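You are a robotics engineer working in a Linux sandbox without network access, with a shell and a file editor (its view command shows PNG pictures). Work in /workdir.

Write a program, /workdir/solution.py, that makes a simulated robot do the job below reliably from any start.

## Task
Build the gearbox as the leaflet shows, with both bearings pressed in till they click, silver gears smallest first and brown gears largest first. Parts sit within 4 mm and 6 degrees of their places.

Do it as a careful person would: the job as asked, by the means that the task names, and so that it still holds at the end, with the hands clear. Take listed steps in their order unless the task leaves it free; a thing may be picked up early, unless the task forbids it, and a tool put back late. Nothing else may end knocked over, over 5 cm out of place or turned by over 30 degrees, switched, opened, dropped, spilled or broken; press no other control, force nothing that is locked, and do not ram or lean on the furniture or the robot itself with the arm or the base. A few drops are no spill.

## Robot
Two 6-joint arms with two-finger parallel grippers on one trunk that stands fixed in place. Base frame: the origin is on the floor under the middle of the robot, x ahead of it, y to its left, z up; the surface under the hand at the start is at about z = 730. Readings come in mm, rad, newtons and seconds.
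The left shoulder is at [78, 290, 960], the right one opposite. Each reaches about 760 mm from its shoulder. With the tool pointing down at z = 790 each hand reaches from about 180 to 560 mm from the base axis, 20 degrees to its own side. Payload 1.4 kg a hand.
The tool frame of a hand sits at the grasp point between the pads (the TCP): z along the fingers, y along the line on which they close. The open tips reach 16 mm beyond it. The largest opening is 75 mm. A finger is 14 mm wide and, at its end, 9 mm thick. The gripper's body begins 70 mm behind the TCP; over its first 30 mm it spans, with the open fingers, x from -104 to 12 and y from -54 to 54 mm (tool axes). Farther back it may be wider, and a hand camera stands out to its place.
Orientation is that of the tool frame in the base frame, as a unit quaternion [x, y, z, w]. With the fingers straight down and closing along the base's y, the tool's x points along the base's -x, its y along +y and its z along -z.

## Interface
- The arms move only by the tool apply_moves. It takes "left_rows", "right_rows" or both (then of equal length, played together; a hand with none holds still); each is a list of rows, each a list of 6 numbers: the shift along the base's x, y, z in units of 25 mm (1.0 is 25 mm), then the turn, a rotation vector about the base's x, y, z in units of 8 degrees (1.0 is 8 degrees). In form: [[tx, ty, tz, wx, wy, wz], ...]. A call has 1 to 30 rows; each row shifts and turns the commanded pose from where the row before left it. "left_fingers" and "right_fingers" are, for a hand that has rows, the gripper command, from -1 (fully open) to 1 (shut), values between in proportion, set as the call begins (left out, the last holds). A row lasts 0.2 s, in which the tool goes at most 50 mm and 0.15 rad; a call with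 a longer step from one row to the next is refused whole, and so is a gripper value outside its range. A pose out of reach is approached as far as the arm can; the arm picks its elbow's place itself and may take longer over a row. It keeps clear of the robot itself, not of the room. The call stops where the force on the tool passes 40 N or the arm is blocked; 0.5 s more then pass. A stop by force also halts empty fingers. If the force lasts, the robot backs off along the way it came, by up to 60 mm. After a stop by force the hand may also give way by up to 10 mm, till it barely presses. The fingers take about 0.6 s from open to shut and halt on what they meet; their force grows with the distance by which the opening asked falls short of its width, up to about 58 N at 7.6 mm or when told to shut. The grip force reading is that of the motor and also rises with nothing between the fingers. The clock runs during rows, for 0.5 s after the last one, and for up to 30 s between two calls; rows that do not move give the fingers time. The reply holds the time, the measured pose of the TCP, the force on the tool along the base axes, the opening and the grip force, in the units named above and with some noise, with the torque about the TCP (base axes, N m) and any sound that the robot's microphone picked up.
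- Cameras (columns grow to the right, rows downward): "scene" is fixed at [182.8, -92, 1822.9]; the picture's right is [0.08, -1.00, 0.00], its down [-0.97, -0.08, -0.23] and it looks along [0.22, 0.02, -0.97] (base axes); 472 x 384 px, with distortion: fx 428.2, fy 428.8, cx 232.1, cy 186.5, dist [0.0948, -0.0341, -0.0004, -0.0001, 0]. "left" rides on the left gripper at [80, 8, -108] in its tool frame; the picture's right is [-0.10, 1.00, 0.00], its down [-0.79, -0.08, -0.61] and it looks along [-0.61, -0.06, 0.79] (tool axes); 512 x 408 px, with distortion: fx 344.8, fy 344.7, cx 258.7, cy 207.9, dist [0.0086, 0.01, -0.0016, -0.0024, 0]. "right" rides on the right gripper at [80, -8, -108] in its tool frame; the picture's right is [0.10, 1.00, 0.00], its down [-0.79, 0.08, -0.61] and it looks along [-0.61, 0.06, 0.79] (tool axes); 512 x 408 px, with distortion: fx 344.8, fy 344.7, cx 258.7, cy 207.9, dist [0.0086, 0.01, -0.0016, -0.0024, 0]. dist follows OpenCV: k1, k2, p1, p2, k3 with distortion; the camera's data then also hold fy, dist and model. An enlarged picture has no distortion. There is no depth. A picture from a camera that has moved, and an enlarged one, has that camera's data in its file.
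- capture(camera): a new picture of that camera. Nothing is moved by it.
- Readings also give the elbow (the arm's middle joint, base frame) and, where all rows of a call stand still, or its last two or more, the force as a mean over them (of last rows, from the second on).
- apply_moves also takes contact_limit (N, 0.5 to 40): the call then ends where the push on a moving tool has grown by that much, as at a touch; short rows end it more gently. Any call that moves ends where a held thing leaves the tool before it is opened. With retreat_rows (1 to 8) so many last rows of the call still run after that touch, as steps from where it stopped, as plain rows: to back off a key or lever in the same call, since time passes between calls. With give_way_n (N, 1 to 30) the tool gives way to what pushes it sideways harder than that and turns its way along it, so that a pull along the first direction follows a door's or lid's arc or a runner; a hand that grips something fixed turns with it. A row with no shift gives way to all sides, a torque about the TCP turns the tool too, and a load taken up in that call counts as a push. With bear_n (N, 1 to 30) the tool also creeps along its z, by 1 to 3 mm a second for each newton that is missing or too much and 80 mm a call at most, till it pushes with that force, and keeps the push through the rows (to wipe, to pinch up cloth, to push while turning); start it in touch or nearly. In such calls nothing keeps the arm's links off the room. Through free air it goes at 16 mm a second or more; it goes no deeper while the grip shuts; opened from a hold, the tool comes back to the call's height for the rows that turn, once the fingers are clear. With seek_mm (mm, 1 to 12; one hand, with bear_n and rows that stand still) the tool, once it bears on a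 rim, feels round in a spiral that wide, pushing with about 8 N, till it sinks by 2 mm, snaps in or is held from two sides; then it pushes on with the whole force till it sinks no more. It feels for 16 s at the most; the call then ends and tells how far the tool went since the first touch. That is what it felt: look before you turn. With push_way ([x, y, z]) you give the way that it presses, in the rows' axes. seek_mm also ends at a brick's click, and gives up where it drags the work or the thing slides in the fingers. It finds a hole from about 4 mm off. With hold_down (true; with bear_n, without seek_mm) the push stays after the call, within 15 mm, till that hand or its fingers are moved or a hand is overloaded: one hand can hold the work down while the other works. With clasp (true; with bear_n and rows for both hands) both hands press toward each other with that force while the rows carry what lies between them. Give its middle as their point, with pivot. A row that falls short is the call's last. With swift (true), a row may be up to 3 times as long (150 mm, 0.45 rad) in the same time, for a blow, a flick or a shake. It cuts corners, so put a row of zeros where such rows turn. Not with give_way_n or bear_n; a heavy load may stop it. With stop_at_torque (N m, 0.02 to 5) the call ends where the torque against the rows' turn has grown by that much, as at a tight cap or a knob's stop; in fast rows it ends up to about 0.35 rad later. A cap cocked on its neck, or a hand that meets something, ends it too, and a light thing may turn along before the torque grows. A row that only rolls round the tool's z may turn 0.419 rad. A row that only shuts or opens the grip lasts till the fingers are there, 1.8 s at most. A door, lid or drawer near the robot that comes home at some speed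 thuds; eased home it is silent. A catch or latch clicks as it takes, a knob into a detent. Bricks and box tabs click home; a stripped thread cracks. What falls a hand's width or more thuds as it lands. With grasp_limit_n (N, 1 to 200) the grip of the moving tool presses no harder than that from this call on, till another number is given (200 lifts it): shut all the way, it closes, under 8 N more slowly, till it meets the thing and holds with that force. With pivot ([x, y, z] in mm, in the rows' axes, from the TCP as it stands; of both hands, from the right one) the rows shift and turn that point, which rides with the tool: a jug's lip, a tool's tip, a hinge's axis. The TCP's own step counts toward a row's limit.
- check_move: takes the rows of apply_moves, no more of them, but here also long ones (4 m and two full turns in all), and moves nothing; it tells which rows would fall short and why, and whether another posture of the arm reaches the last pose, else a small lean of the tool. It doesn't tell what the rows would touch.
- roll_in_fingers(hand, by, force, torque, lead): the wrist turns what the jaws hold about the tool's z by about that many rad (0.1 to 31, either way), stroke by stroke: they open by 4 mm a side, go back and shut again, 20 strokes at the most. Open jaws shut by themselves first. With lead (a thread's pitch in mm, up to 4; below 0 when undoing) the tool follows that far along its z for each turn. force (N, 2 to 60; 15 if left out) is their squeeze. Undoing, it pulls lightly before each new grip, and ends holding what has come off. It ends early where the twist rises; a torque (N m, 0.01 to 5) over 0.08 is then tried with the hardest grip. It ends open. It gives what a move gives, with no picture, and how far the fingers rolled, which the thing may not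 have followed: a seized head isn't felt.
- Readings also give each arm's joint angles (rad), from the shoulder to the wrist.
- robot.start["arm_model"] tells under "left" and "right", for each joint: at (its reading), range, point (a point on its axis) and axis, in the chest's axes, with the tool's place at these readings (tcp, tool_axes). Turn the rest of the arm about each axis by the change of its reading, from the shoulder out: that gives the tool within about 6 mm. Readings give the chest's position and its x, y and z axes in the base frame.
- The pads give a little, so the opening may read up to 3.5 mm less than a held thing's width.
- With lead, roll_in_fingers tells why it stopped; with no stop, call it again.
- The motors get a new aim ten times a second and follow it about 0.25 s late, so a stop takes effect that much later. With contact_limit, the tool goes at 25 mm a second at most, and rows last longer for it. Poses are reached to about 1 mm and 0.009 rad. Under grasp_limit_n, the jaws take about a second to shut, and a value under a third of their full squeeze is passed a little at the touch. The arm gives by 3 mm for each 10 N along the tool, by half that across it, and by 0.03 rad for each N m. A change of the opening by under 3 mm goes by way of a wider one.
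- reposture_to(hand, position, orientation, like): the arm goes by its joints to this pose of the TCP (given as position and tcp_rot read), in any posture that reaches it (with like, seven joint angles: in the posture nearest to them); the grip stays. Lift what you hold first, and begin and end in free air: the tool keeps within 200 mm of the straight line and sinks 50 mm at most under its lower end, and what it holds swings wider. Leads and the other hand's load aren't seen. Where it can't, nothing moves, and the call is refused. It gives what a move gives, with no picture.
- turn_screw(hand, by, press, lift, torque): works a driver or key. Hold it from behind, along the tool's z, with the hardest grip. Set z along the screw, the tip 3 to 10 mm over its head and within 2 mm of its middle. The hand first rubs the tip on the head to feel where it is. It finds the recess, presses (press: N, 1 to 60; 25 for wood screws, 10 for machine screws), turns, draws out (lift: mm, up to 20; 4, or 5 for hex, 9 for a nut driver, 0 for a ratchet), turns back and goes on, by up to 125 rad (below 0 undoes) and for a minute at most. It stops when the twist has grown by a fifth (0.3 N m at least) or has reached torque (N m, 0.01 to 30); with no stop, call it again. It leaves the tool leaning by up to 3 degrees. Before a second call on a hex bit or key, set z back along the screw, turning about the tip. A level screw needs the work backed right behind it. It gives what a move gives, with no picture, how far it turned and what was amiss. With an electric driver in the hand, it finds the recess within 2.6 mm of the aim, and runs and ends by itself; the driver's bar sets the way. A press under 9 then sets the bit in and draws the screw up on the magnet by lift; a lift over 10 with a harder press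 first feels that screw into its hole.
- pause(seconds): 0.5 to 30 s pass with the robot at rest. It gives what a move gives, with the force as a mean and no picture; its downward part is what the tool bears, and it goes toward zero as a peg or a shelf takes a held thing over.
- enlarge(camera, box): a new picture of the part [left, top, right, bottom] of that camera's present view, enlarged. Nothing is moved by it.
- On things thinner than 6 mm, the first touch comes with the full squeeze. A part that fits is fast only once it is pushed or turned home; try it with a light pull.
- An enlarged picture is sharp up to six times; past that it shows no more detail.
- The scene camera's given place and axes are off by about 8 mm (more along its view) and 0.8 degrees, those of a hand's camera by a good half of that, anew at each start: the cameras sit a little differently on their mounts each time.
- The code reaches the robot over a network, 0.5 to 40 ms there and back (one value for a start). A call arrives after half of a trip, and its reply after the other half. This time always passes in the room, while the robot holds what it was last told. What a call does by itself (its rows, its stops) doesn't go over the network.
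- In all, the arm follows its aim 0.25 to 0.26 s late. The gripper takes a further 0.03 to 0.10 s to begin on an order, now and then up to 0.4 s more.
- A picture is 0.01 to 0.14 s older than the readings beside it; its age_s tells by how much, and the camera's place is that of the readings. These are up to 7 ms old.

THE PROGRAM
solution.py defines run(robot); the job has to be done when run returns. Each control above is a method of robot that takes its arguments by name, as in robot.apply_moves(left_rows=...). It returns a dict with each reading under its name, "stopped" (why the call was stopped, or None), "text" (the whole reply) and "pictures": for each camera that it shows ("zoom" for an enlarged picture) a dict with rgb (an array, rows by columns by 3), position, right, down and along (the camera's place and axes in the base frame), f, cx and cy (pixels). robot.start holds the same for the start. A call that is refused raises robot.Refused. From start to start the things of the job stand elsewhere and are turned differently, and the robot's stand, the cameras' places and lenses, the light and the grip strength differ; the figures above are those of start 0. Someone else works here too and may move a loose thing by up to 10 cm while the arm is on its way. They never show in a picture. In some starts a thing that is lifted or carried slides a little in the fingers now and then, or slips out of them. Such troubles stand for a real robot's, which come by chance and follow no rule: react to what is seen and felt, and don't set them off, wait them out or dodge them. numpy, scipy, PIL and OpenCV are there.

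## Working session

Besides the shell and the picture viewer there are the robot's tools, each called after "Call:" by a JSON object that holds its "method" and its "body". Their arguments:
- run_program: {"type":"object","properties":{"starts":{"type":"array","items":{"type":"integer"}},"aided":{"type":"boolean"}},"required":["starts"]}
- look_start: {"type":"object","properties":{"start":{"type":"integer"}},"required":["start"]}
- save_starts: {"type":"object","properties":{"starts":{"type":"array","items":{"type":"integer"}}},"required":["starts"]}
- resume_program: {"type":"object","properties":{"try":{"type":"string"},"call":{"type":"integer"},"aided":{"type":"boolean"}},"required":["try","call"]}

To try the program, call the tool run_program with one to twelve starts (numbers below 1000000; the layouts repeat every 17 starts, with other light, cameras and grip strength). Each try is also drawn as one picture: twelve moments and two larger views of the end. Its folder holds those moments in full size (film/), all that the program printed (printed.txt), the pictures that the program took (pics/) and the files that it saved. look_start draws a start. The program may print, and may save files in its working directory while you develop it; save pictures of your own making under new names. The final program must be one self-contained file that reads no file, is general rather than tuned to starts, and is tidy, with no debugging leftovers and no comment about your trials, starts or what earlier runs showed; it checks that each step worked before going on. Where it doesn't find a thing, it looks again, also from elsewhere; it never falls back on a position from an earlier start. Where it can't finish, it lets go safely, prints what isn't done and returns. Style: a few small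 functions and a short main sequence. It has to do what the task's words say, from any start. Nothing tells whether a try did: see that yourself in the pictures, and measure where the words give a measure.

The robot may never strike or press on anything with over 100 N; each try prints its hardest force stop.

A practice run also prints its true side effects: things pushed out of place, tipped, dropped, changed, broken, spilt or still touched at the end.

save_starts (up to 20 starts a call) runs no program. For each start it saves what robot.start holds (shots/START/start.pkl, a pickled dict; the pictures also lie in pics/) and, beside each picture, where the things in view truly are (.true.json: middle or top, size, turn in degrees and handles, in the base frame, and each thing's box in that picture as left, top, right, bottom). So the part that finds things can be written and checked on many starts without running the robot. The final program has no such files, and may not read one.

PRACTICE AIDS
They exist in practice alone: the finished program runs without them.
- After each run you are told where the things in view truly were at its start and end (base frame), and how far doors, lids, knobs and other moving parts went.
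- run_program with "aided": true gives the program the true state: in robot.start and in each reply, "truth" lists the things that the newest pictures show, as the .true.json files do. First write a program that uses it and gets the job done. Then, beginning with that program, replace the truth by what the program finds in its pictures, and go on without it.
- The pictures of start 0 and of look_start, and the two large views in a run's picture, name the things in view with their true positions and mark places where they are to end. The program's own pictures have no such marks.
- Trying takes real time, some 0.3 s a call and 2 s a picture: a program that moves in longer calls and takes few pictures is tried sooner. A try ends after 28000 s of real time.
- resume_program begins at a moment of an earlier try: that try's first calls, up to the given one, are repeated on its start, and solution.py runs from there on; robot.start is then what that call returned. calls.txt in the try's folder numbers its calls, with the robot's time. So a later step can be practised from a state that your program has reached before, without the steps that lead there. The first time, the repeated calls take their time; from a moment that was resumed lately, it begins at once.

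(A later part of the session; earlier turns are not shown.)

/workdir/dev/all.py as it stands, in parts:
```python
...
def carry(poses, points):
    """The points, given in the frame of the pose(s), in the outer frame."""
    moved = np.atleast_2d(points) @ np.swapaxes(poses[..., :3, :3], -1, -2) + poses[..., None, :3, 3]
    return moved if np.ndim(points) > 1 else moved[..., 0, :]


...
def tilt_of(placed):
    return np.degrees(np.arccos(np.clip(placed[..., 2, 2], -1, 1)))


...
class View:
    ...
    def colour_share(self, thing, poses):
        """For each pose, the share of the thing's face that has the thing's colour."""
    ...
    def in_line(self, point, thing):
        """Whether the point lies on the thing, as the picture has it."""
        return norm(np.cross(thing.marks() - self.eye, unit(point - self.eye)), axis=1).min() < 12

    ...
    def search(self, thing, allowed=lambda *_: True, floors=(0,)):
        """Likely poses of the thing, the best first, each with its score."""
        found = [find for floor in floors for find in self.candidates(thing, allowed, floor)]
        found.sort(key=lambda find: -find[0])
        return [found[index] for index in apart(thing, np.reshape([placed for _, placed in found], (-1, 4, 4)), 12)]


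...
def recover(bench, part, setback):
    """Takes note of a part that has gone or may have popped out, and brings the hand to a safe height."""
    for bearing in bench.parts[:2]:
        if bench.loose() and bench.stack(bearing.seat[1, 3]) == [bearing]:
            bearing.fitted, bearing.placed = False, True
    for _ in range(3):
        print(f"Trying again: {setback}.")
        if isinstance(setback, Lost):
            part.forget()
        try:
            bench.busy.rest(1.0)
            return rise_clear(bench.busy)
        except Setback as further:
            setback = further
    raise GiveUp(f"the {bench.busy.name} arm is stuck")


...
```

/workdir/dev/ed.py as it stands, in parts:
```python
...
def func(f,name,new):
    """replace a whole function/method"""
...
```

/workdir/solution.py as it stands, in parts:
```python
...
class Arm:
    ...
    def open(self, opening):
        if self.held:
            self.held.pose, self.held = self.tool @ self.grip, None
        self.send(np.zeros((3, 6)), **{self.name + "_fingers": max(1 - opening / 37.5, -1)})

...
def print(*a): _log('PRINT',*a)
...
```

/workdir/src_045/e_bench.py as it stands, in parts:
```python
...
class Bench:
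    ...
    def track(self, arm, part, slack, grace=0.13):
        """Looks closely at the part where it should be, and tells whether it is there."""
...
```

Call:
{"method": "run_program", "body": {"starts": [150,151,152,153,154,155,156,157]}}

```text
start 150: the program ran to its end; ended at 775 s after 387 calls; force stops 0; side effects: none; picture: runs/046_start150/film.png
truly, at the start (base frame, mm): silver gear shaft middle [430.0, -49.0, 747.0], turned -111.0 degrees; small silver gear middle [451.0, 245.0, 736.0], turned -95.0 degrees; medium silver gear middle [490.0, -226.0, 740.0], turned 37.0 degrees; large silver gear middle [257.0, -256.0, 736.0], turned -40.0 degrees; brown gear shaft middle [577.0, -16.0, 769.0], turned -147.0 degrees; large brown gear middle [499.0, 132.0, 740.0], turned -71.0 degrees; medium brown gear middle [226.0, 48.0, 736.0], turned -160.0 degrees; small brown gear middle [490.0, -65.0, 740.0], turned 154.0 degrees; shaft bridge middle [285.0, -189.0, 736.0], turned 177.0 degrees; small red-sealed bearing middle [413.0, -108.0, 738.0], turned -180.0 degrees; large red-sealed bearing middle [442.0, 307.0, 736.0], turned -88.0 degrees; shaft block middle [325.0, 153.0, 742.0], turned -90.0 degrees; long gear tray middle [509.0, -81.0, 735.0], turned -88.0 degrees; cork clutch disc middle [318.0, -485.0, 744.0], turned -90.0 degrees; cork clutch disc middle [462.0, -485.0, 744.0], turned -62.0 degrees; black spring cap middle [390.0, 410.0, 739.0], turned -90.0 degrees
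truly, at the end (base frame, mm): silver gear shaft middle [430.0, -49.0, 747.0], turned -111.0 degrees; small silver gear middle [451.0, 245.0, 736.0], turned -95.0 degrees; medium silver gear middle [490.0, -226.0, 740.0], turned 37.0 degrees; large silver gear middle [257.0, -256.0, 736.0], turned -40.0 degrees; large brown gear middle [499.0, 132.0, 740.0], turned -71.0 degrees; medium brown gear middle [226.0, 48.0, 736.0], turned -160.0 degrees; small brown gear middle [490.0, -65.0, 740.0], turned 154.0 degrees; shaft bridge middle [326.0, -55.0, 813.0], turned 90.0 degrees; small red-sealed bearing middle [413.0, -108.0, 738.0], turned -180.0 degrees; large red-sealed bearing middle [442.0, 307.0, 736.0], turned -88.0 degrees; yellow bump stop middle [290.0, 430.0, 741.0], turned -90.0 degrees; cork clutch disc middle [318.0, -485.0, 744.0], turned -90.0 degrees; black spring cap middle [390.0, 410.0, 739.0], turned -90.0 degrees; cork clutch disc middle [318.0, -629.0, 744.0], turned -76.0 degrees; ribbed drain board middle [390.0, -557.0, 736.0], turned -90.0 degrees; cork clutch disc middle [462.0, -485.0, 744.0], turned -62.0 degrees
fitted 1 loose False

start 151: the program ran to its end; ended at 412 s after 228 calls; force stops 0; side effects: none; picture: runs/046_start151/film.png
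truly, at the start (base frame, mm): silver gear shaft middle [447.0, -87.0, 777.0], turned -143.0 degrees; small silver gear middle [563.0, 252.0, 740.0], turned -114.0 degrees; medium silver gear middle [331.0, -247.0, 736.0], turned 100.0 degrees; large silver gear middle [276.0, -94.0, 736.0], turned 145.0 degrees; brown gear shaft middle [414.0, 315.0, 769.0], turned 123.0 degrees; large brown gear middle [551.0, 51.0, 740.0], turned -50.0 degrees; medium brown gear middle [534.0, -108.0, 740.0], turned -175.0 degrees; small brown gear middle [280.0, 53.0, 736.0], turned 102.0 degrees; shaft bridge middle [370.0, -175.0, 736.0], turned -175.0 degrees; small red-sealed bearing middle [311.0, 307.0, 734.0], turned -134.0 degrees; large red-sealed bearing middle [615.0, 134.0, 743.0], turned -47.0 degrees; shaft block middle [375.0, 203.0, 742.0], turned -90.0 degrees; long gear tray middle [552.0, 6.0, 735.0], turned -88.0 degrees; cork clutch disc middle [368.0, -435.0, 744.0], turned -90.0 degrees; cork clutch disc middle [512.0, -435.0, 744.0], turned -62.0 degrees; ribbed drain board middle [440.0, -507.0, 736.0], turned -90.0 degrees
truly, at the end (base frame, mm): silver gear shaft middle [447.0, -87.0, 777.0], turned -143.0 degrees; small silver gear middle [563.0, 252.0, 740.0], turned -114.0 degrees; medium silver gear middle [331.0, -247.0, 736.0], turned 100.0 degrees; large silver gear middle [276.0, -94.0, 736.0], turned 145.0 degrees; brown gear shaft middle [414.0, 315.0, 769.0], turned 123.0 degrees; large brown gear middle [551.0, 51.0, 740.0], turned -50.0 degrees; medium brown gear middle [534.0, -108.0, 740.0], turned -175.0 degrees; small brown gear middle [280.0, 53.0, 736.0], turned 102.0 degrees; shaft bridge middle [375.0, -5.0, 813.0], turned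 -90.0 degrees; small red-sealed bearing middle [311.0, 307.0, 734.0], turned -134.0 degrees; large red-sealed bearing middle [615.0, 134.0, 743.0], turned -47.0 degrees; yellow bump stop middle [340.0, 480.0, 741.0], turned -90.0 degrees; cork clutch disc middle [368.0, -435.0, 744.0], turned -90.0 degrees; cork clutch disc middle [368.0, -579.0, 744.0], turned -76.0 degrees; black spring cap middle [440.0, 460.0, 739.0], turned -90.0 degrees; ribbed drain board middle [440.0, -507.0, 736.0], turned -90.0 degrees
fitted 1 loose False

start 152: the program ran to its end; ended at 506 s after 257 calls; force stops 0; side effects: none; picture: runs/046_start152/film.png
truly, at the start (base frame, mm): silver gear shaft middle [398.0, -43.0, 777.0], turned 74.0 degrees; small silver gear middle [289.0, 252.0, 736.0], turned 20.0 degrees; medium silver gear middle [607.0, -402.0, 736.0], turned 71.0 degrees; large silver gear middle [475.0, -140.0, 740.0], turned -79.0 degrees; brown gear shaft middle [229.0, 81.0, 769.0], turned 146.0 degrees; large brown gear middle [493.0, -244.0, 740.0], turned 178.0 degrees; medium brown gear middle [411.0, 238.0, 736.0], turned -134.0 degrees; small brown gear middle [350.0, -353.0, 736.0], turned -124.0 degrees; shaft bridge middle [238.0, -276.0, 736.0], turned 101.0 degrees; small red-sealed bearing middle [478.0, -52.0, 738.0], turned -173.0 degrees; large red-sealed bearing middle [235.0, -28.0, 741.0], turned -145.0 degrees; shaft block middle [325.0, 103.0, 742.0], turned -90.0 degrees; long gear tray middle [495.0, -105.0, 735.0], turned -90.0 degrees; cork clutch disc middle [318.0, -535.0, 744.0], turned -90.0 degrees; cork clutch disc middle [462.0, -535.0, 744.0], turned -62.0 degrees; yellow bump stop middle [290.0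, 380.0, 741.0], turned -90.0 degrees
truly, at the end (base frame, mm): silver gear shaft middle [398.0, -43.0, 777.0], turned 74.0 degrees; small silver gear middle [289.0, 252.0, 736.0], turned 20.0 degrees; medium silver gear middle [607.0, -402.0, 736.0], turned 71.0 degrees; large silver gear middle [475.0, -140.0, 740.0], turned -79.0 degrees; brown gear shaft middle [229.0, 81.0, 769.0], turned 146.0 degrees; large brown gear middle [493.0, -244.0, 740.0], turned 178.0 degrees; medium brown gear middle [411.0, 238.0, 736.0], turned -134.0 degrees; small brown gear middle [350.0, -353.0, 736.0], turned -124.0 degrees; shaft bridge middle [325.0, -105.0, 813.0], turned -90.0 degrees; small red-sealed bearing middle [478.0, -52.0, 738.0], turned -173.0 degrees; large red-sealed bearing middle [235.0, -28.0, 741.0], turned -145.0 degrees; cork clutch disc middle [318.0, -535.0, 744.0], turned -90.0 degrees; spring collar middle [290.0, 610.0, 739.0], turned -90.0 degrees; black spring cap middle [390.0, 360.0, 739.0], turned -90.0 degrees; ribbed drain board middle [390.0, -607.0, 736.0], turned -90.0 degrees; red shock spring middle [460.0, 600.0, 787.0], turned -90.0 degrees
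fitted 1 loose False

start 153: the program ran to its end; ended at 509 s after 236 calls; force stops 0; side effects: none; picture: runs/046_start153/film.png
truly, at the start (base frame, mm): silver gear shaft middle [324.0, 161.0, 777.0], turned -79.0 degrees; small silver gear middle [270.0, -85.0, 736.0], turned -106.0 degrees; medium silver gear middle [509.0, -319.0, 736.0], turned 180.0 degrees; large silver gear middle [555.0, -241.0, 740.0], turned -61.0 degrees; brown gear shaft middle [272.0, 164.0, 769.0], turned -168.0 degrees; large brown gear middle [554.0, 60.0, 740.0], turned -5.0 degrees; medium brown gear middle [606.0, 319.0, 736.0], turned -103.0 degrees; small brown gear middle [337.0, -251.0, 736.0], turned -164.0 degrees; shaft bridge middle [420.0, -231.0, 736.0], turned -89.0 degrees; small red-sealed bearing middle [633.0, 133.0, 734.0], turned -151.0 degrees; large red-sealed bearing middle [538.0, 134.0, 740.0], turned 179.0 degrees; shaft block middle [376.0, 202.0, 742.0], turned -91.0 degrees; long gear tray middle [545.0, -5.0, 735.0], turned -90.0 degrees; cork clutch disc middle [368.0, -435.0, 744.0], turned -90.0 degrees; black spring cap middle [440.0, 460.0, 739.0], turned -90.0 degrees
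truly, at the end (base frame, mm): silver gear shaft middle [324.0, 161.0, 777.0], turned -79.0 degrees; small silver gear middle [270.0, -85.0, 736.0], turned -106.0 degrees; medium silver gear middle [509.0, -319.0, 736.0], turned 180.0 degrees; large silver gear middle [555.0, -241.0, 740.0], turned -61.0 degrees; brown gear shaft middle [272.0, 164.0, 769.0], turned -168.0 degrees; large brown gear middle [554.0, 60.0, 740.0], turned -5.0 degrees; medium brown gear middle [606.0, 319.0, 736.0], turned -103.0 degrees; small brown gear middle [337.0, -251.0, 736.0], turned -164.0 degrees; shaft bridge middle [375.0, -5.0, 813.0], turned 90.0 degrees; small red-sealed bearing middle [633.0, 133.0, 734.0], turned -151.0 degrees; large red-sealed bearing middle [538.0, 134.0, 740.0], turned 179.0 degrees; yellow bump stop middle [340.0, 480.0, 741.0], turned -90.0 degrees; cork clutch disc middle [368.0, -435.0, 744.0], turned -90.0 degrees; cork clutch disc middle [368.0, -579.0, 744.0], turned -76.0 degrees; black spring cap middle [440.0, 460.0, 739.0], turned -90.0 degrees; ribbed drain board middle [440.0, -507.0, 736.0], turned -90.0 degrees
fitted 1 loose False

start 154: the program ran to its end; ended at 404 s after 225 calls; force stops 0; side effects: none; picture: runs/046_start154/film.png
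truly, at the start (base frame, mm): silver gear shaft middle [579.0, 238.0, 769.0], turned 160.0 degrees; small silver gear middle [599.0, -205.0, 740.0], turned 18.0 degrees; medium silver gear middle [402.0, -403.0, 736.0], turned 132.0 degrees; large silver gear middle [263.0, -129.0, 736.0], turned 61.0 degrees; brown gear shaft middle [298.0, 59.0, 777.0], turned -49.0 degrees; large brown gear middle [445.0, -287.0, 736.0], turned 39.0 degrees; medium brown gear middle [568.0, -116.0, 740.0], turned -7.0 degrees; small brown gear middle [599.0, -332.0, 740.0], turned 170.0 degrees; shaft bridge middle [301.0, -339.0, 736.0], turned 121.0 degrees; small red-sealed bearing middle [470.0, 112.0, 734.0], turned 84.0 degrees; large red-sealed bearing middle [260.0, -23.0, 736.0], turned 167.0 degrees; shaft block middle [375.0, 103.0, 742.0], turned -90.0 degrees; long gear tray middle [560.0, -120.0, 735.0], turned -89.0 degrees; yellow bump stop middle [340.0, 380.0, 741.0], turned -90.0 degrees; black spring cap middle [440.0, 360.0, 739.0], turned -90.0 degrees; cork clutch disc middle [512.0, -535.0, 744.0], turned -62.0 degrees
truly, at the end (base frame, mm): silver gear shaft middle [579.0, 238.0, 769.0], turned 160.0 degrees; small silver gear middle [599.0, -205.0, 740.0], turned 18.0 degrees; medium silver gear middle [402.0, -403.0, 736.0], turned 132.0 degrees; large silver gear middle [263.0, -129.0, 736.0], turned 61.0 degrees; brown gear shaft middle [298.0, 59.0, 777.0], turned -49.0 degrees; large brown gear middle [445.0, -287.0, 736.0], turned 39.0 degrees; medium brown gear middle [568.0, -116.0, 740.0], turned -7.0 degrees; small brown gear middle [599.0, -332.0, 740.0], turned 170.0 degrees; shaft bridge middle [375.0, -105.0, 813.0], turned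 -90.0 degrees; small red-sealed bearing middle [470.0, 112.0, 734.0], turned 84.0 degrees; large red-sealed bearing middle [260.0, -23.0, 736.0], turned 167.0 degrees; yellow bump stop middle [340.0, 380.0, 741.0], turned -90.0 degrees; cork clutch disc middle [368.0, -535.0, 744.0], turned -90.0 degrees; black spring cap middle [440.0, 360.0, 739.0], turned -90.0 degrees; cork clutch disc middle [368.0, -679.0, 744.0], turned -76.0 degrees; ribbed drain board middle [440.0, -607.0, 736.0], turned -90.0 degrees
fitted 1 loose False

start 155: the program ran to its end; ended at 1083 s after 472 calls; force stops 0; side effects: none; picture: runs/046_start155/film.png
truly, at the start (base frame, mm): silver gear shaft middle [422.0, 342.0, 769.0], turned 71.0 degrees; small silver gear middle [527.0, 212.0, 740.0], turned 144.0 degrees; medium silver gear middle [381.0, -83.0, 736.0], turned 148.0 degrees; large silver gear middle [227.0, 121.0, 736.0], turned 13.0 degrees; brown gear shaft middle [319.0, 325.0, 777.0], turned -7.0 degrees; large brown gear middle [500.0, 86.0, 740.0], turned 68.0 degrees; medium brown gear middle [484.0, 307.0, 740.0], turned -9.0 degrees; small brown gear middle [574.0, -20.0, 736.0], turned 52.0 degrees; shaft bridge middle [248.0, -149.0, 736.0], turned -90.0 degrees; small red-sealed bearing middle [489.0, 427.0, 734.0], turned -154.0 degrees; large red-sealed bearing middle [411.0, 141.0, 741.0], turned -100.0 degrees; shaft block middle [304.0, 337.0, 742.0], turned -98.0 degrees; long gear tray middle [495.0, 95.0, 735.0], turned -90.0 degrees; cork clutch disc middle [318.0, -335.0, 744.0], turned -90.0 degrees; cork clutch disc middle [462.0, -335.0, 744.0], turned -62.0 degrees
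truly, at the end (base frame, mm): silver gear shaft middle [422.0, 342.0, 769.0], turned 71.0 degrees; small silver gear middle [527.0, 212.0, 740.0], turned 144.0 degrees; medium silver gear middle [381.0, -83.0, 736.0], turned 148.0 degrees; large silver gear middle [227.0, 121.0, 736.0], turned 13.0 degrees; brown gear shaft middle [319.0, 325.0, 777.0], turned -7.0 degrees; large brown gear middle [500.0, 86.0, 740.0], turned 68.0 degrees; medium brown gear middle [484.0, 307.0, 740.0], turned -9.0 degrees; small brown gear middle [574.0, -20.0, 736.0], turned 52.0 degrees; shaft bridge middle [325.0, 95.0, 813.0], turned -90.0 degrees; small red-sealed bearing middle [489.0, 427.0, 734.0], turned -154.0 degrees; large red-sealed bearing middle [411.0, 141.0, 741.0], turned -100.0 degrees; cork clutch disc middle [318.0, -479.0, 744.0], turned -76.0 degrees; yellow bump stop middle [290.0, 580.0, 741.0], turned -90.0 degrees; cork clutch disc middle [318.0, -335.0, 744.0], turned -90.0 degrees; shaft block middle [304.0, 337.0, 742.0], turned -98.0 degrees; ribbed drain board middle [390.0, -407.0, 736.0], turned -90.0 degrees
fitted 1 loose False

start 156: the program ran to its end; ended at 386 s after 216 calls; force stops 0; side effects: none; picture: runs/046_start156/film.png
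truly, at the start (base frame, mm): silver gear shaft middle [300.0, 343.0, 769.0], turned -42.0 degrees; small silver gear middle [590.0, 248.0, 736.0], turned -136.0 degrees; medium silver gear middle [458.0, -138.0, 736.0], turned -174.0 degrees; large silver gear middle [580.0, -150.0, 740.0], turned 71.0 degrees; brown gear shaft middle [402.0, 313.0, 769.0], turned 111.0 degrees; large brown gear middle [568.0, 8.0, 740.0], turned -53.0 degrees; medium brown gear middle [503.0, 304.0, 736.0], turned -11.0 degrees; small brown gear middle [442.0, -219.0, 736.0], turned 170.0 degrees; shaft bridge middle [316.0, -253.0, 736.0], turned -128.0 degrees; small red-sealed bearing middle [255.0, -70.0, 734.0], turned -9.0 degrees; large red-sealed bearing middle [291.0, 56.0, 741.0], turned -79.0 degrees; shaft block middle [375.0, 203.0, 742.0], turned -90.0 degrees; yellow bump stop middle [340.0, 480.0, 741.0], turned -90.0 degrees; black spring cap middle [440.0, 460.0, 739.0], turned -90.0 degrees; long gear tray middle [568.0, -37.0, 735.0], turned -91.0 degrees
truly, at the end (base frame, mm): silver gear shaft middle [300.0, 343.0, 769.0], turned -42.0 degrees; small silver gear middle [590.0, 248.0, 736.0], turned -136.0 degrees; medium silver gear middle [458.0, -138.0, 736.0], turned -174.0 degrees; large silver gear middle [580.0, -150.0, 740.0], turned 71.0 degrees; brown gear shaft middle [402.0, 313.0, 769.0], turned 111.0 degrees; large brown gear middle [568.0, 8.0, 740.0], turned -53.0 degrees; medium brown gear middle [503.0, 304.0, 736.0], turned -11.0 degrees; small brown gear middle [442.0, -219.0, 736.0], turned 170.0 degrees; shaft bridge middle [375.0, -5.0, 813.0], turned -90.0 degrees; small red-sealed bearing middle [255.0, -70.0, 734.0], turned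 -9.0 degrees; large red-sealed bearing middle [291.0, 56.0, 741.0], turned -79.0 degrees; yellow bump stop middle [340.0, 480.0, 741.0], turned -90.0 degrees; cork clutch disc middle [368.0, -435.0, 744.0], turned -90.0 degrees; cork clutch disc middle [368.0, -579.0, 744.0], turned -76.0 degrees; black spring cap middle [440.0, 460.0, 739.0], turned -90.0 degrees; ribbed drain board middle [440.0, -507.0, 736.0], turned -90.0 degrees
fitted 1 loose False

start 157: the program ran to its end; ended at 809 s after 308 calls; force stops 0; side effects: gb bridge on the floor; picture: runs/046_start157/film.png
truly, at the start (base frame, mm): silver gear shaft middle [579.0, 237.0, 769.0], turned -79.0 degrees; small silver gear middle [580.0, 32.0, 736.0], turned 117.0 degrees; medium silver gear middle [475.0, -135.0, 740.0], turned -71.0 degrees; large silver gear middle [414.0, 11.0, 740.0], turned 16.0 degrees; brown gear shaft middle [338.0, 275.0, 777.0], turned -16.0 degrees; large brown gear middle [495.0, 90.0, 740.0], turned -52.0 degrees; medium brown gear middle [220.0, 88.0, 736.0], turned 77.0 degrees; small brown gear middle [490.0, -46.0, 740.0], turned -26.0 degrees; shaft bridge middle [327.0, -198.0, 736.0], turned -73.0 degrees; small red-sealed bearing middle [440.0, 254.0, 744.0], turned 87.0 degrees; large red-sealed bearing middle [503.0, 365.0, 736.0], turned 50.0 degrees; cork clutch disc middle [318.0, -385.0, 744.0], turned -90.0 degrees; cork clutch disc middle [318.0, -529.0, 744.0], turned -76.0 degrees; ribbed drain board middle [390.0, -457.0, 736.0], turned -90.0 degrees; shaft block middle [329.0, 238.0, 742.0], turned -90.0 degrees; cork clutch disc middle [462.0, -385.0, 744.0], turned -62.0 degrees
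truly, at the end (base frame, mm): silver gear shaft middle [579.0, 237.0, 769.0], turned -79.0 degrees; small silver gear middle [580.0, 32.0, 736.0], turned 117.0 degrees; medium silver gear middle [475.0, -135.0, 740.0], turned -71.0 degrees; large silver gear middle [414.0, 11.0, 740.0], turned 16.0 degrees; brown gear shaft middle [338.0, 275.0, 777.0], turned -16.0 degrees; large brown gear middle [495.0, 90.0, 740.0], turned -52.0 degrees; medium brown gear middle [220.0, 88.0, 736.0], turned 77.0 degrees; small brown gear middle [490.0, -46.0, 740.0], turned -26.0 degrees; small red-sealed bearing middle [440.0, 254.0, 744.0], turned 87.0 degrees; large red-sealed bearing middle [503.0, 365.0, 736.0], turned 50.0 degrees; cork clutch disc middle [318.0, -385.0, 744.0], turned -90.0 degrees; yellow bump stop middle [290.0, 530.0, 741.0], turned -90.0 degrees; cork clutch disc middle [318.0, -529.0, 744.0], turned -76.0 degrees; black spring cap middle [390.0, 510.0, 739.0], turned -90.0 degrees; ribbed drain board middle [390.0, -457.0, 736.0], turned -90.0 degrees; shaft block middle [329.0, 238.0, 742.0], turned -90.0 degrees
fitted 0 loose False
```

```bash
cd /workdir/dev; for s in 150 151 152 153 154 155 156 157; do echo "## $s"; grep -E "PRINT|DROP| map |set_down|Error" ../runs/046_start$s/log.txt | tail -n +2 | sed -e 's/  */ /g' -e 's/PRINT //' -e 's/Trying again: //' -e 's/map .*; bridge/map bridge/' | grep -v "is not where" | cut -c1-90 | tr '\n' '|'; echo;  grep -h "see#.*bridge" ../runs/046_start$s/log.txt | awk '$NF>50' | head -3 | cut -c1-120; done
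```

```text
## 150
 206.5 DROP bridge [-17.1 -7. 117.9]| 215.2 map bridge [317 -51 768] 0.81| 262.0 == set_down right calls 156| 327.8 map bridge [ 304 -297 743] 0.73| 381.9 == set_down right calls 204| 460.2 map bridge [ 393 -321 733] 0.93| 511.9 DROP bridge [ 29.6 -56.5 122.1]| 517.2 map bridge [334 -47 769] 0.66| 569.1 == set_down right calls 290| 623.7 map bridge [ 311 -296 734] 0.88| 682.1 DROP bridge [-15.6 -10. 122.2]| 690.7 map bridge [299 -77 762] 0.74| 766.3 The gearbox is built.|
 215.2   see#55 bridge 0.81 c0.9 [317.4 -51.3 768.1] d [ 0.2 -0.  -0. ] tilt 92.7
 229.3   see#57 bridge 0.90 c0.9 [318.5 -52.5 768.8] d [ 1.1 -1.2  0.7] tilt 91.9
 248.4   see#59 bridge 0.74 c0.9 [318.1 -48.  766.9] d [-0.4  4.5 -1.9] tilt 88.1
## 151
 189.7 DROP bridge [-18.7 -39.4 120.8]| 195.2 map bridge [349 -51 764] 0.78| 244.1 DROP bridge [-19.9 -16.8 125.7]| 268.0 map bridge [371 -32 768] 0.71| 316.6 DROP bridge [ -8. -19.3 118.8]| 343.8 map bridge [374 -30 768] 0.71| 403.5 The gearbox is built.|
## 152
 190.0 map bridge [ 256 -366 735] 0.94| 247.2 DROP bridge [-33.7 -43.6 120.6]| 250.9 map bridge [ 306 -156 764] 0.76| 314.6 map bridge [ 311 -143 766] 0.78| 374.6 DROP bridge [-27.3 -35.6 117.5]| 382.1 map bridge [ 318 -146 764] 0.80| 423.4 DROP bridge [-18.3 -34.3 119.1]| 432.3 map bridge [ 320 -144 765] 0.79| 498.1 The gearbox is built.|
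## 153
 186.1 DROP bridge [ -4.8 -46.3 120.9]| 248.2 map bridge [431 -74 761] 0.72| 302.8 DROP bridge [ 45.8 -71.4 144.8]| 373.2 map bridge [429 -57 763] 0.65| 424.8 DROP bridge [ 29.4 -42.9 138.6]| 431.3 map bridge [408 -56 765] 0.86| 500.3 The gearbox is built.|
## 154
 203.6 DROP bridge [-22.1 -15.4 119.3]| 211.9 map bridge [ 343 -129 765] 0.78| 255.8 DROP bridge [-22.7 -15.7 119.8]| 269.1 map bridge [ 340 -126 765] 0.79| 315.6 DROP bridge [-27.6 -14.6 120.3]| 324.3 map bridge [ 347 -139 765] 0.77| 395.4 The gearbox is built.|
## 155
 212.3 DROP bridge [-11.7 -18.3 118.1]| 230.6 map bridge [292 69 764] 0.71| 292.1 == set_down right calls 151| 378.8 DROP bridge [-21.3 -42.3 122.6]| 452.7 map bridge [313 43 768] 0.85| 516.6 == set_down left calls 236| 568.4 map bridge [502 -66 738] 0.83| 621.9 DROP bridge [ 42.4 -42.5 122.5]| 636.5 map bridge [350 48 766] 0.77| 689.9 the fingers did not shut on the bridge alone.| 777.5 map bridge [352 47 765] 0.67| 840.2 the fingers did not shut on the bridge alone.| 924.1 == set_down left calls 400|1011.4 map bridge [ 421 -233 731] 0.88|1074.0 The gearbox is built.|
 392.1   see#68 bridge 0.60 c0.9 [314.2  44.1 767.9] d [0. 0. 0.] tilt 90.3
 422.4   see#71 bridge 0.52 c0.9 [313.1  38.7 768. ] d [-0.  -0.1 -0. ] tilt 90.4
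 452.7   see#74 bridge 0.85 c0.9 [312.8  43.3 768.4] d [-0.2  0.1 -0.2] tilt 90.4
## 156
 188.9 DROP bridge [-31.4 -37.9 121.6]| 194.7 map bridge [379 -68 764] 0.82| 233.8 DROP bridge [-14.3 -36.1 118.7]| 245.2 map bridge [384 -75 766] 0.77| 302.9 DROP bridge [ -8. -40.5 118.8]| 311.6 map bridge [384 -74 765] 0.78| 377.6 The gearbox is built.|
## 157
 194.3 DROP bridge [-28. -91.4 117.9]| 211.8 map bridge [ 295 -156 742] 0.64| 281.2 map bridge [ 294 -157 741] 0.67| 334.2 == set_down right calls 164| 403.5 map bridge [ 324 -271 733] 0.90| 454.8 DROP bridge [ -2.1 -14. 121.5]| 475.8 map bridge [290 16 763] 0.85| 535.1 DROP bridge [-36.2 -6. 121.9]| 798.6 map bridge None 0.66| 798.6 Stopped, as the bridge was not found. Not built in: small bearing, large bearing, s|
 211.8   see#49 bridge 0.64 c0.9 [ 294.8 -155.9  741.8] d [0. 0. 0.] tilt 90.9
 228.7   see#51 bridge 0.65 c0.9 [ 295.6 -157.1  742.7] d [ 0.8 -1.3  0.8] tilt 90.4
 250.8   see#53 bridge 0.38 c0.9 [ 292.4 -156.3  743.3] d [-3.2  0.9  0.6] tilt 95.9
```

```bash
cd /workdir/dev; cat > e10.py <<'EOF'
import sys; sys.path.insert(0,'/workdir/dev')
from ed import *
func('e','scan','''
    def scan(self, arm, view, parts, lead=0.0):
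        """Searches the picture for these parts, and enters the best find of each."""
        anywhere = (0, 10, 30, 55, 80) if self.parts[2].fitted else (0, 10, 30)
        laid_out = (0, 0, 0) if len(parts) < 4 else (0,)
        finds = [(score, part, seen) for part in parts
                 for score, seen in view.search(part, self.may_rest, anywhere if part.strayed else laid_out)]
        for score, part, seen in sorted(finds, key=lambda find: -find[0]):
            if part in parts and self.enter(arm, view, part, score, seen, lead):
                parts = [other for other in parts if other is not part]

    def enter(self, arm, view, part, score, seen, lead):
        """Believes a find, unless another thing explains it better, and tells whether it does.
        One at a new place is checked from close up, and has to lead the old one's score by so much."""
        middle, before, known = carry(seen, part.middle), (part.pose, part.score), part.pose is not None
        same = known and norm(part.place - middle) < 30 and tilt_of(inv(part.pose) @ seen) < 25
        rivals = [other for other in self.parts + [self.housing] * isinstance(part, Shaft)
                  if other is not part and other.pose is not None and view.in_line(middle, other)]
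        coloured = view.colour_share(part, seen[None])[0] > 0.5
        beneath = [rival for rival in rivals if part.strayed and (coloured or rival.fitted)]
        if any(score < (part.good + 0.07 if rival in beneath else rival.score) for rival in rivals):
            return False
        if known and score < max(part.good, 0 if same else part.score - 0.15):
            return False
        bar = max(part.score + lead if known else 0, part.good + 0.05 if beneath else 0)
        part.pose = seen
        if not (same and not part.doubtful or self.track(arm, part, 3, 0) and part.score > bar):
            part.pose, part.score = before
            return False
        for rival in rivals:
            if not rival.fitted and norm(rival.place - middle) < 0.7 * (rival.radius + part.radius):
                rival.pose = None
        return True
''')
EOF
python3 e10.py; grep -n "def scan" -A40 ../src/e_bench.py | tail -14; awk 'length>120{print FILENAME": "FNR}' ../src/*.py; python3 unused.py | head -4; python3 mk.py x_log.py; cp -r ../src ../src_047
```

```text
164-            return False
165-        for rival in rivals:
166-            if not rival.fitted and norm(rival.place - middle) < 0.7 * (rival.radius + part.radius):
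167-                rival.pose = None
168-        return True
169-
170-    def note_clutter(self, view, middle, radius):
171-        """Enters the picture's strong edges round this point in the map of the table."""
172-        to_picture = (view.lens @ inv(view.camera) @ pose((0, 0, TABLE + 6)))[:, [0, 1, 3]] @ inv(GRID)
173-        layers = np.dstack([cv2.GaussianBlur(view.field[..., 2] ** 10 * view.shown, (0, 0), 1), view.shown])
174-        layers = cv2.warpPerspective(layers, to_picture, GRID_SIZE, flags=cv2.INTER_LINEAR | cv2.WARP_INVERSE_MAP)
175-        fresh = (layers[..., 1] > 0.9) & (np.hypot(GRID_X - middle[0], GRID_Y - middle[1]) < radius)
176-        self.clutter[fresh] = cv2.dilate(layers[..., 0], np.ones((5, 5)))[fresh]
177-
never loaded ['run', '_']
unused arg overall sights
unused arg lays slant
unused arg lays slant
1858 lines
```

Call:
{"method": "run_program", "body": {"starts": [182,183,184,185,186,187,188,189,190,191,192,193]}}

```text
start 182: the simulator could not run this start; take another

start 183: the simulator could not run this start; take another

start 184: the simulator could not run this start; take another

start 185: the simulator could not run this start; take another

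start 186: the simulator could not run this start; take another

start 187: the simulator could not run this start; take another

start 188: the simulator could not run this start; take another

start 189: the simulator could not run this start; take another

start 190: the simulator could not run this start; take another

start 191: the simulator could not run this start; take another

start 192: the simulator could not run this start; take another

start 193: the simulator could not run this start; take another
```

```bash
cd /workdir; df -h . /tmp | cat; df -i . | cat; free -m; du -sh runs shots dev pics 2>/dev/null; ls -d runs/04[6-9]* | tr '\n' ' '; ls -la runs/047* 2>/dev/null | head -20; ps aux --sort=-%cpu | head -8 | cut -c1-160; python3 -c "
import runpy; d=runpy.run_path('/workdir/solution.py') if False else compile(open('/workdir/solution.py').read(),'s','exec'); print('compiles')"
```

```text
Filesystem      Size  Used Avail Use% Mounted on
/dev/vda        252G   11G   71G  14% /
/dev/vda        252G   11G   71G  14% /
Filesystem       Inodes  IUsed    IFree IUse% Mounted on
/dev/vda       16777216 144815 16632401    1% /
               total        used        free      shared  buff/cache   available
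Mem:            3987         406        3211          13         665        3580
Swap:              0           0           0
9.1G	runs
44M	shots
63M	dev
4.0K	pics
runs/046_start150 runs/046_start151 runs/046_start152 runs/046_start153 runs/046_start154 runs/046_start155 runs/046_start156 runs/046_start157 runs/047_start182 runs/047_start183 runs/047_start184 runs/047_start185 runs/047_start186 runs/047_start187 runs/047_start188 runs/047_start189 runs/047_start190 runs/047_start191 runs/047_start192 runs/047_start193 runs/047_start182:
total 164
drwxr-xr-x   6 agent agent  4096 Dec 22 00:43 .
drwxr-xr-x 207 agent agent 12288 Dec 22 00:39 ..
drwxr-xr-x   2 agent agent 12288 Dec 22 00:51 .link
-rw-r--r--   1 agent agent 17600 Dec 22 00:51 log.txt
drwxr-xr-x   2 agent agent  4096 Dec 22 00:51 pics
-rw-r--r--   1 agent agent     0 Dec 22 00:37 printed.txt
-rw-r--r--   1 agent agent 99338 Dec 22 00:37 solution.py
drwxr-xr-x   2 agent agent  4096 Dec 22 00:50 st
drwxr-xr-x   2 agent agent  4096 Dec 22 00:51 v

runs/047_start183:
total 164
drwxr-xr-x   6 agent agent  4096 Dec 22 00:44 .
drwxr-xr-x 207 agent agent 12288 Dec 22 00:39 ..
drwxr-xr-x   2 agent agent 12288 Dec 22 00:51 .link
-rw-r--r--   1 agent agent 17110 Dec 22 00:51 log.txt
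drwxr-xr-x   2 agent agent  4096 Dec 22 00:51 pics
-rw-r--r--   1 agent agent     0 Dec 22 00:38 printed.txt
USER       PID %CPU %MEM    VSZ   RSS TTY      STAT START   TIME COMMAND
root      7068  0.7  0.0      0     0 ?        I    00:04   0:20 [kdamond.0]
root         1  0.5  0.3  63972 12808 ?        S<Ll Dec21   2:47 /process_api --firecracker-init --addr 0.0.0.0:2024 --max-ws-buffer-size 32768 --block-local-co
root      7602  0.0  0.0      0     0 ?        I    00:44   0:00 [kworker/0:2-mm_percpu_wq]
root        41  0.0  0.0      0     0 ?        SN   Dec21   0:16 [khugepaged]
root      7603  0.0  0.0      0     0 ?        I    00:46   0:00 [kworker/1:2-cgroup_pidlist_destroy]
root        15  0.0  0.0      0     0 ?        I    Dec21   0:08 [rcu_preempt]
compiles
```

```bash
cd /workdir; ls; ls runs | tail -30; for d in runs/047_start18{2,3}; do echo == $d; ls $d | head; tail -5 $d/log.txt; done; grep -l Traceback runs/047_start*/* 2>/dev/null; df -h /workdir | tail -1; free -m
```

```text
dev
pics
runs
shots
solution.py
src
src_024
src_029
src_031
src_033
src_038
src_039
src_041
src_043
src_045
src_047
start0
045_start172
045_start173
045_start174
045_start175
045_start176
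045_start177
045_start178
045_start179
045_start180
045_start181
046_start150
046_start151
046_start152
046_start153
046_start154
046_start155
046_start156
046_start157
047_start182
047_start183
047_start184
047_start185
047_start186
047_start187
047_start188
047_start189
047_start190
047_start191
047_start192
047_start193
== runs/047_start182
log.txt
pics
printed.txt
solution.py
st
v
 373.1   see#79 large bearing 0.83 c1.0 [421.4 323.8 731.1] d [-0.7  1.   0.1] tilt 0.9
 373.1  steer off 1.29
 374.8   l rows 4 [ -0.8   1.  -14.4   0.    0.   -0. ] {'contact_limit': 14} -> [419.7 322.6 748.6] F [-0.6  0.7  0.9] w 53.7 s0.00 
 374.8   see#80 large bearing 0.84 c1.0 [420.7 322.5 732.4] d [-0.7 -1.2  1.3] tilt 0.8
 376.7   l rows 5 [0. 0. 0. 0. 0. 0.] {'left_fingers': 1} -> [421.3 323.6 747.4] F [-2.2  0.8  2.5] w 38.3 s0.00 
== runs/047_start183
log.txt
pics
printed.txt
solution.py
st
v
 354.9    err [-0.7 -0.6 12.3] tilt 0.2
 354.9  steer off 0.91
 357.0   l rows 5 [  0.    0.  -18.3   0.   -0.    0. ] {'contact_limit': 13} -> [426.9 -69.3 775. ] F [-3.3  4.5  0.4] w 38.7 s0.00 STOP the force on the tool changed by
 357.0   see#79 housing 0.68 c1.0 [428.8 -52.4 748.6] d [ 0.1 -0.8 -1.4] tilt 0.1
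 357.0    err [ 0.1 -0.7  4.1] tilt 0.2
/dev/vda        252G   11G   71G  14% /
               total        used        free      shared  buff/cache   available
Mem:            3987         405        3295          13         582        3581
Swap:              0           0           0
```

```bash
cd /workdir; diff -r src src_047 && echo same; diff -r src_045 src; cat dev/mk.py
```

```text
same
diff -r src_045/e_bench.py src/e_bench.py
138,139c138
<         """Searches the picture for these parts. A find at a new place is checked from close up,
<         and has to lead the old one's score by so much."""
---
>         """Searches the picture for these parts, and enters the best find of each."""
145,164c144,168
<             middle, before = carry(seen, part.middle), (part.pose, part.score)
<             rivals = [other for other in self.parts + [self.housing] * isinstance(part, Shaft)
<                       if other is not part and other.pose is not None and view.in_line(middle, other)]
<             same = part.pose is not None and norm(part.place - middle) < 30 and tilt_of(inv(part.pose) @ seen) < 25
<             coloured = view.colour_share(part, seen[None])[0] > 0.5
<             on_top = [rival for rival in rivals if part.strayed and (coloured or rival.fitted)]
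<             if part not in parts or any(score < (part.good + 0.07 if rival in on_top else rival.score)
<                                         for rival in rivals):
<                 continue
<             if part.pose is not None and score < max(part.good, 0 if same else part.score - 0.15):
<                 continue
<             bar = max(0 if part.pose is None else part.score + lead, part.good + 0.05 if on_top else 0)
<             part.pose = seen
<             if not (same and not part.doubtful or self.track(arm, part, 3, 0) and part.score > bar):
<                 part.pose, part.score = before
<                 continue
<             parts = [other for other in parts if other is not part]
<             for rival in rivals:
<                 if not rival.fitted and norm(rival.place - middle) < 0.7 * (rival.radius + part.radius):
<                     rival.pose = None
---
>             if part in parts and self.enter(arm, view, part, score, seen, lead):
>                 parts = [other for other in parts if other is not part]
> 
>     def enter(self, arm, view, part, score, seen, lead):
>         """Believes a find, unless another thing explains it better, and tells whether it does.
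>         One at a new place is checked from close up, and has to lead the old one's score by so much."""
>         middle, before, known = carry(seen, part.middle), (part.pose, part.score), part.pose is not None
>         same = known and norm(part.place - middle) < 30 and tilt_of(inv(part.pose) @ seen) < 25
>         rivals = [other for other in self.parts + [self.housing] * isinstance(part, Shaft)
>                   if other is not part and other.pose is not None and view.in_line(middle, other)]
>         coloured = view.colour_share(part, seen[None])[0] > 0.5
>         beneath = [rival for rival in rivals if part.strayed and (coloured or rival.fitted)]
>         if any(score < (part.good + 0.07 if rival in beneath else rival.score) for rival in rivals):
>             return False
>         if known and score < max(part.good, 0 if same else part.score - 0.15):
>             return False
>         bar = max(part.score + lead if known else 0, part.good + 0.05 if beneath else 0)
>         part.pose = seen
>         if not (same and not part.doubtful or self.track(arm, part, 3, 0) and part.score > bar):
>             part.pose, part.score = before
>             return False
>         for rival in rivals:
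>             if not rival.fitted and norm(rival.place - middle) < 0.7 * (rival.radius + part.radius):
>                 rival.pose = None
>         return True
diff -r src_045/f_plan.py src/f_plan.py
48c48
<         lumps = bench.housing.lumps()
---
>         lumps, shaky = bench.housing.lumps(), []
53,55c53,54
<                 if isinstance(part, Shaft) and placed is part.pose and not part.fitted:     # it topples at a touch
<                     lumps.append(carry(placed, circle(8, part.height + 12, 8)[:, :3]))
<         lumps.sort(key=lambda lump: lump[:, 2].max())
---
>                 if isinstance(part, Shaft) and placed is part.pose and not part.fitted and tilt_of(placed) < 30:
>                     shaky.append(carry(placed, part.height * UP))       # it topples at a touch
60c59,60
<             for lump in lumps:
---
>             berths = [top + circle(8 + margin, 12 + 2 * margin, 8)[:, :3] for top in shaky]
>             for lump in sorted(lumps + berths, key=lambda lump: lump[:, 2].max()):
97a98,99
>     sights = np.linspace(arm.mount[:3, 3], np.outer((-1, 0, 1), (0, part.radius, 0)) + TIPS, 20)[:-4].reshape(-1, 3)
>     cost += relief.cost(carry(raised(tools, part.entry - part.lowered), sights)).clip(0, 6)     # a post hides the part
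diff -r src_045/g_skills.py src/g_skills.py
75,76c75,76
<     for grace in (0, 0, part.spare, part.spare + 1):
<         arm.nudge(pose(miss) @ arm.tool)
---
>     for share, grace in ((1, 0), (0.8, 0), (0.8, part.spare), (0.8, part.spare + 1)):
>         arm.nudge(pose(share * miss) @ arm.tool)
82,83c82,83
<         miss *= 0.8
<     raise Setback(f"the fingers did not get down round the {part.name}")
---
>     if len(part.tried) < 3 or norm(miss) > part.spare + 2 + part.depth:     # in the end a shallow hold must do
>         raise Setback(f"the fingers did not get down round the {part.name}")
import glob,sys
src=''.join(open(f).read() for f in sorted(glob.glob('/workdir/src/[a-y]_*.py')))
for f in sys.argv[1:]: src+='\n\n'+open(f).read()
open('/workdir/solution.py','w').write(src.rstrip('\n')+'\n'); compile(src,'s','exec'); print(src.count('\n'),'lines')
```

```bash
cd /workdir/dev && python3 mk.py && cd .. && cp solution.py dev/final_048.py && wc solution.py && grep -n -i -E "open\(|pickle|truth|debug|trial|start [0-9]|TODO|log\(" solution.py | head; python3 dev/unused.py | tail; pgrep -af python | head
```

```text
1767 lines
 1767 12078 92585 solution.py
863:            self.open(part.width + 14)
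944:    def open(self, opening):
957:            self.open(part.width + 14)
1513:    arm.open(75)
1539:    arm.open(part.width + play)
1601:            arm.open(part.width + 8)
1624:    arm.open(part.width + 14)
1653:    arm.open(opening)
never loaded ['_', 'run']
unused arg overall sights
unused arg lays slant
unused arg lays slant
200 functions; longest [(24, 'reach_for', True), (22, 'snap', True), (22, 'enter', True), (21, 'pick', True), (21, 'draw_in', True), (21, 'candidates', True), (20, 'plan_spot', True), (20, 'look_over', True), (19, 'place', True), (18, 'set_down', True), (17, 'plan_pick', True), (17, 'look', True)]
no doc, >5 lines [(10, 'run'), (10, '__init__'), (9, '__init__'), (15, '__init__'), (17, '__init__'), (13, '__init__'), (14, '__init__'), (9, 'body'), (12, '__init__'), (13, '__init__')]
```

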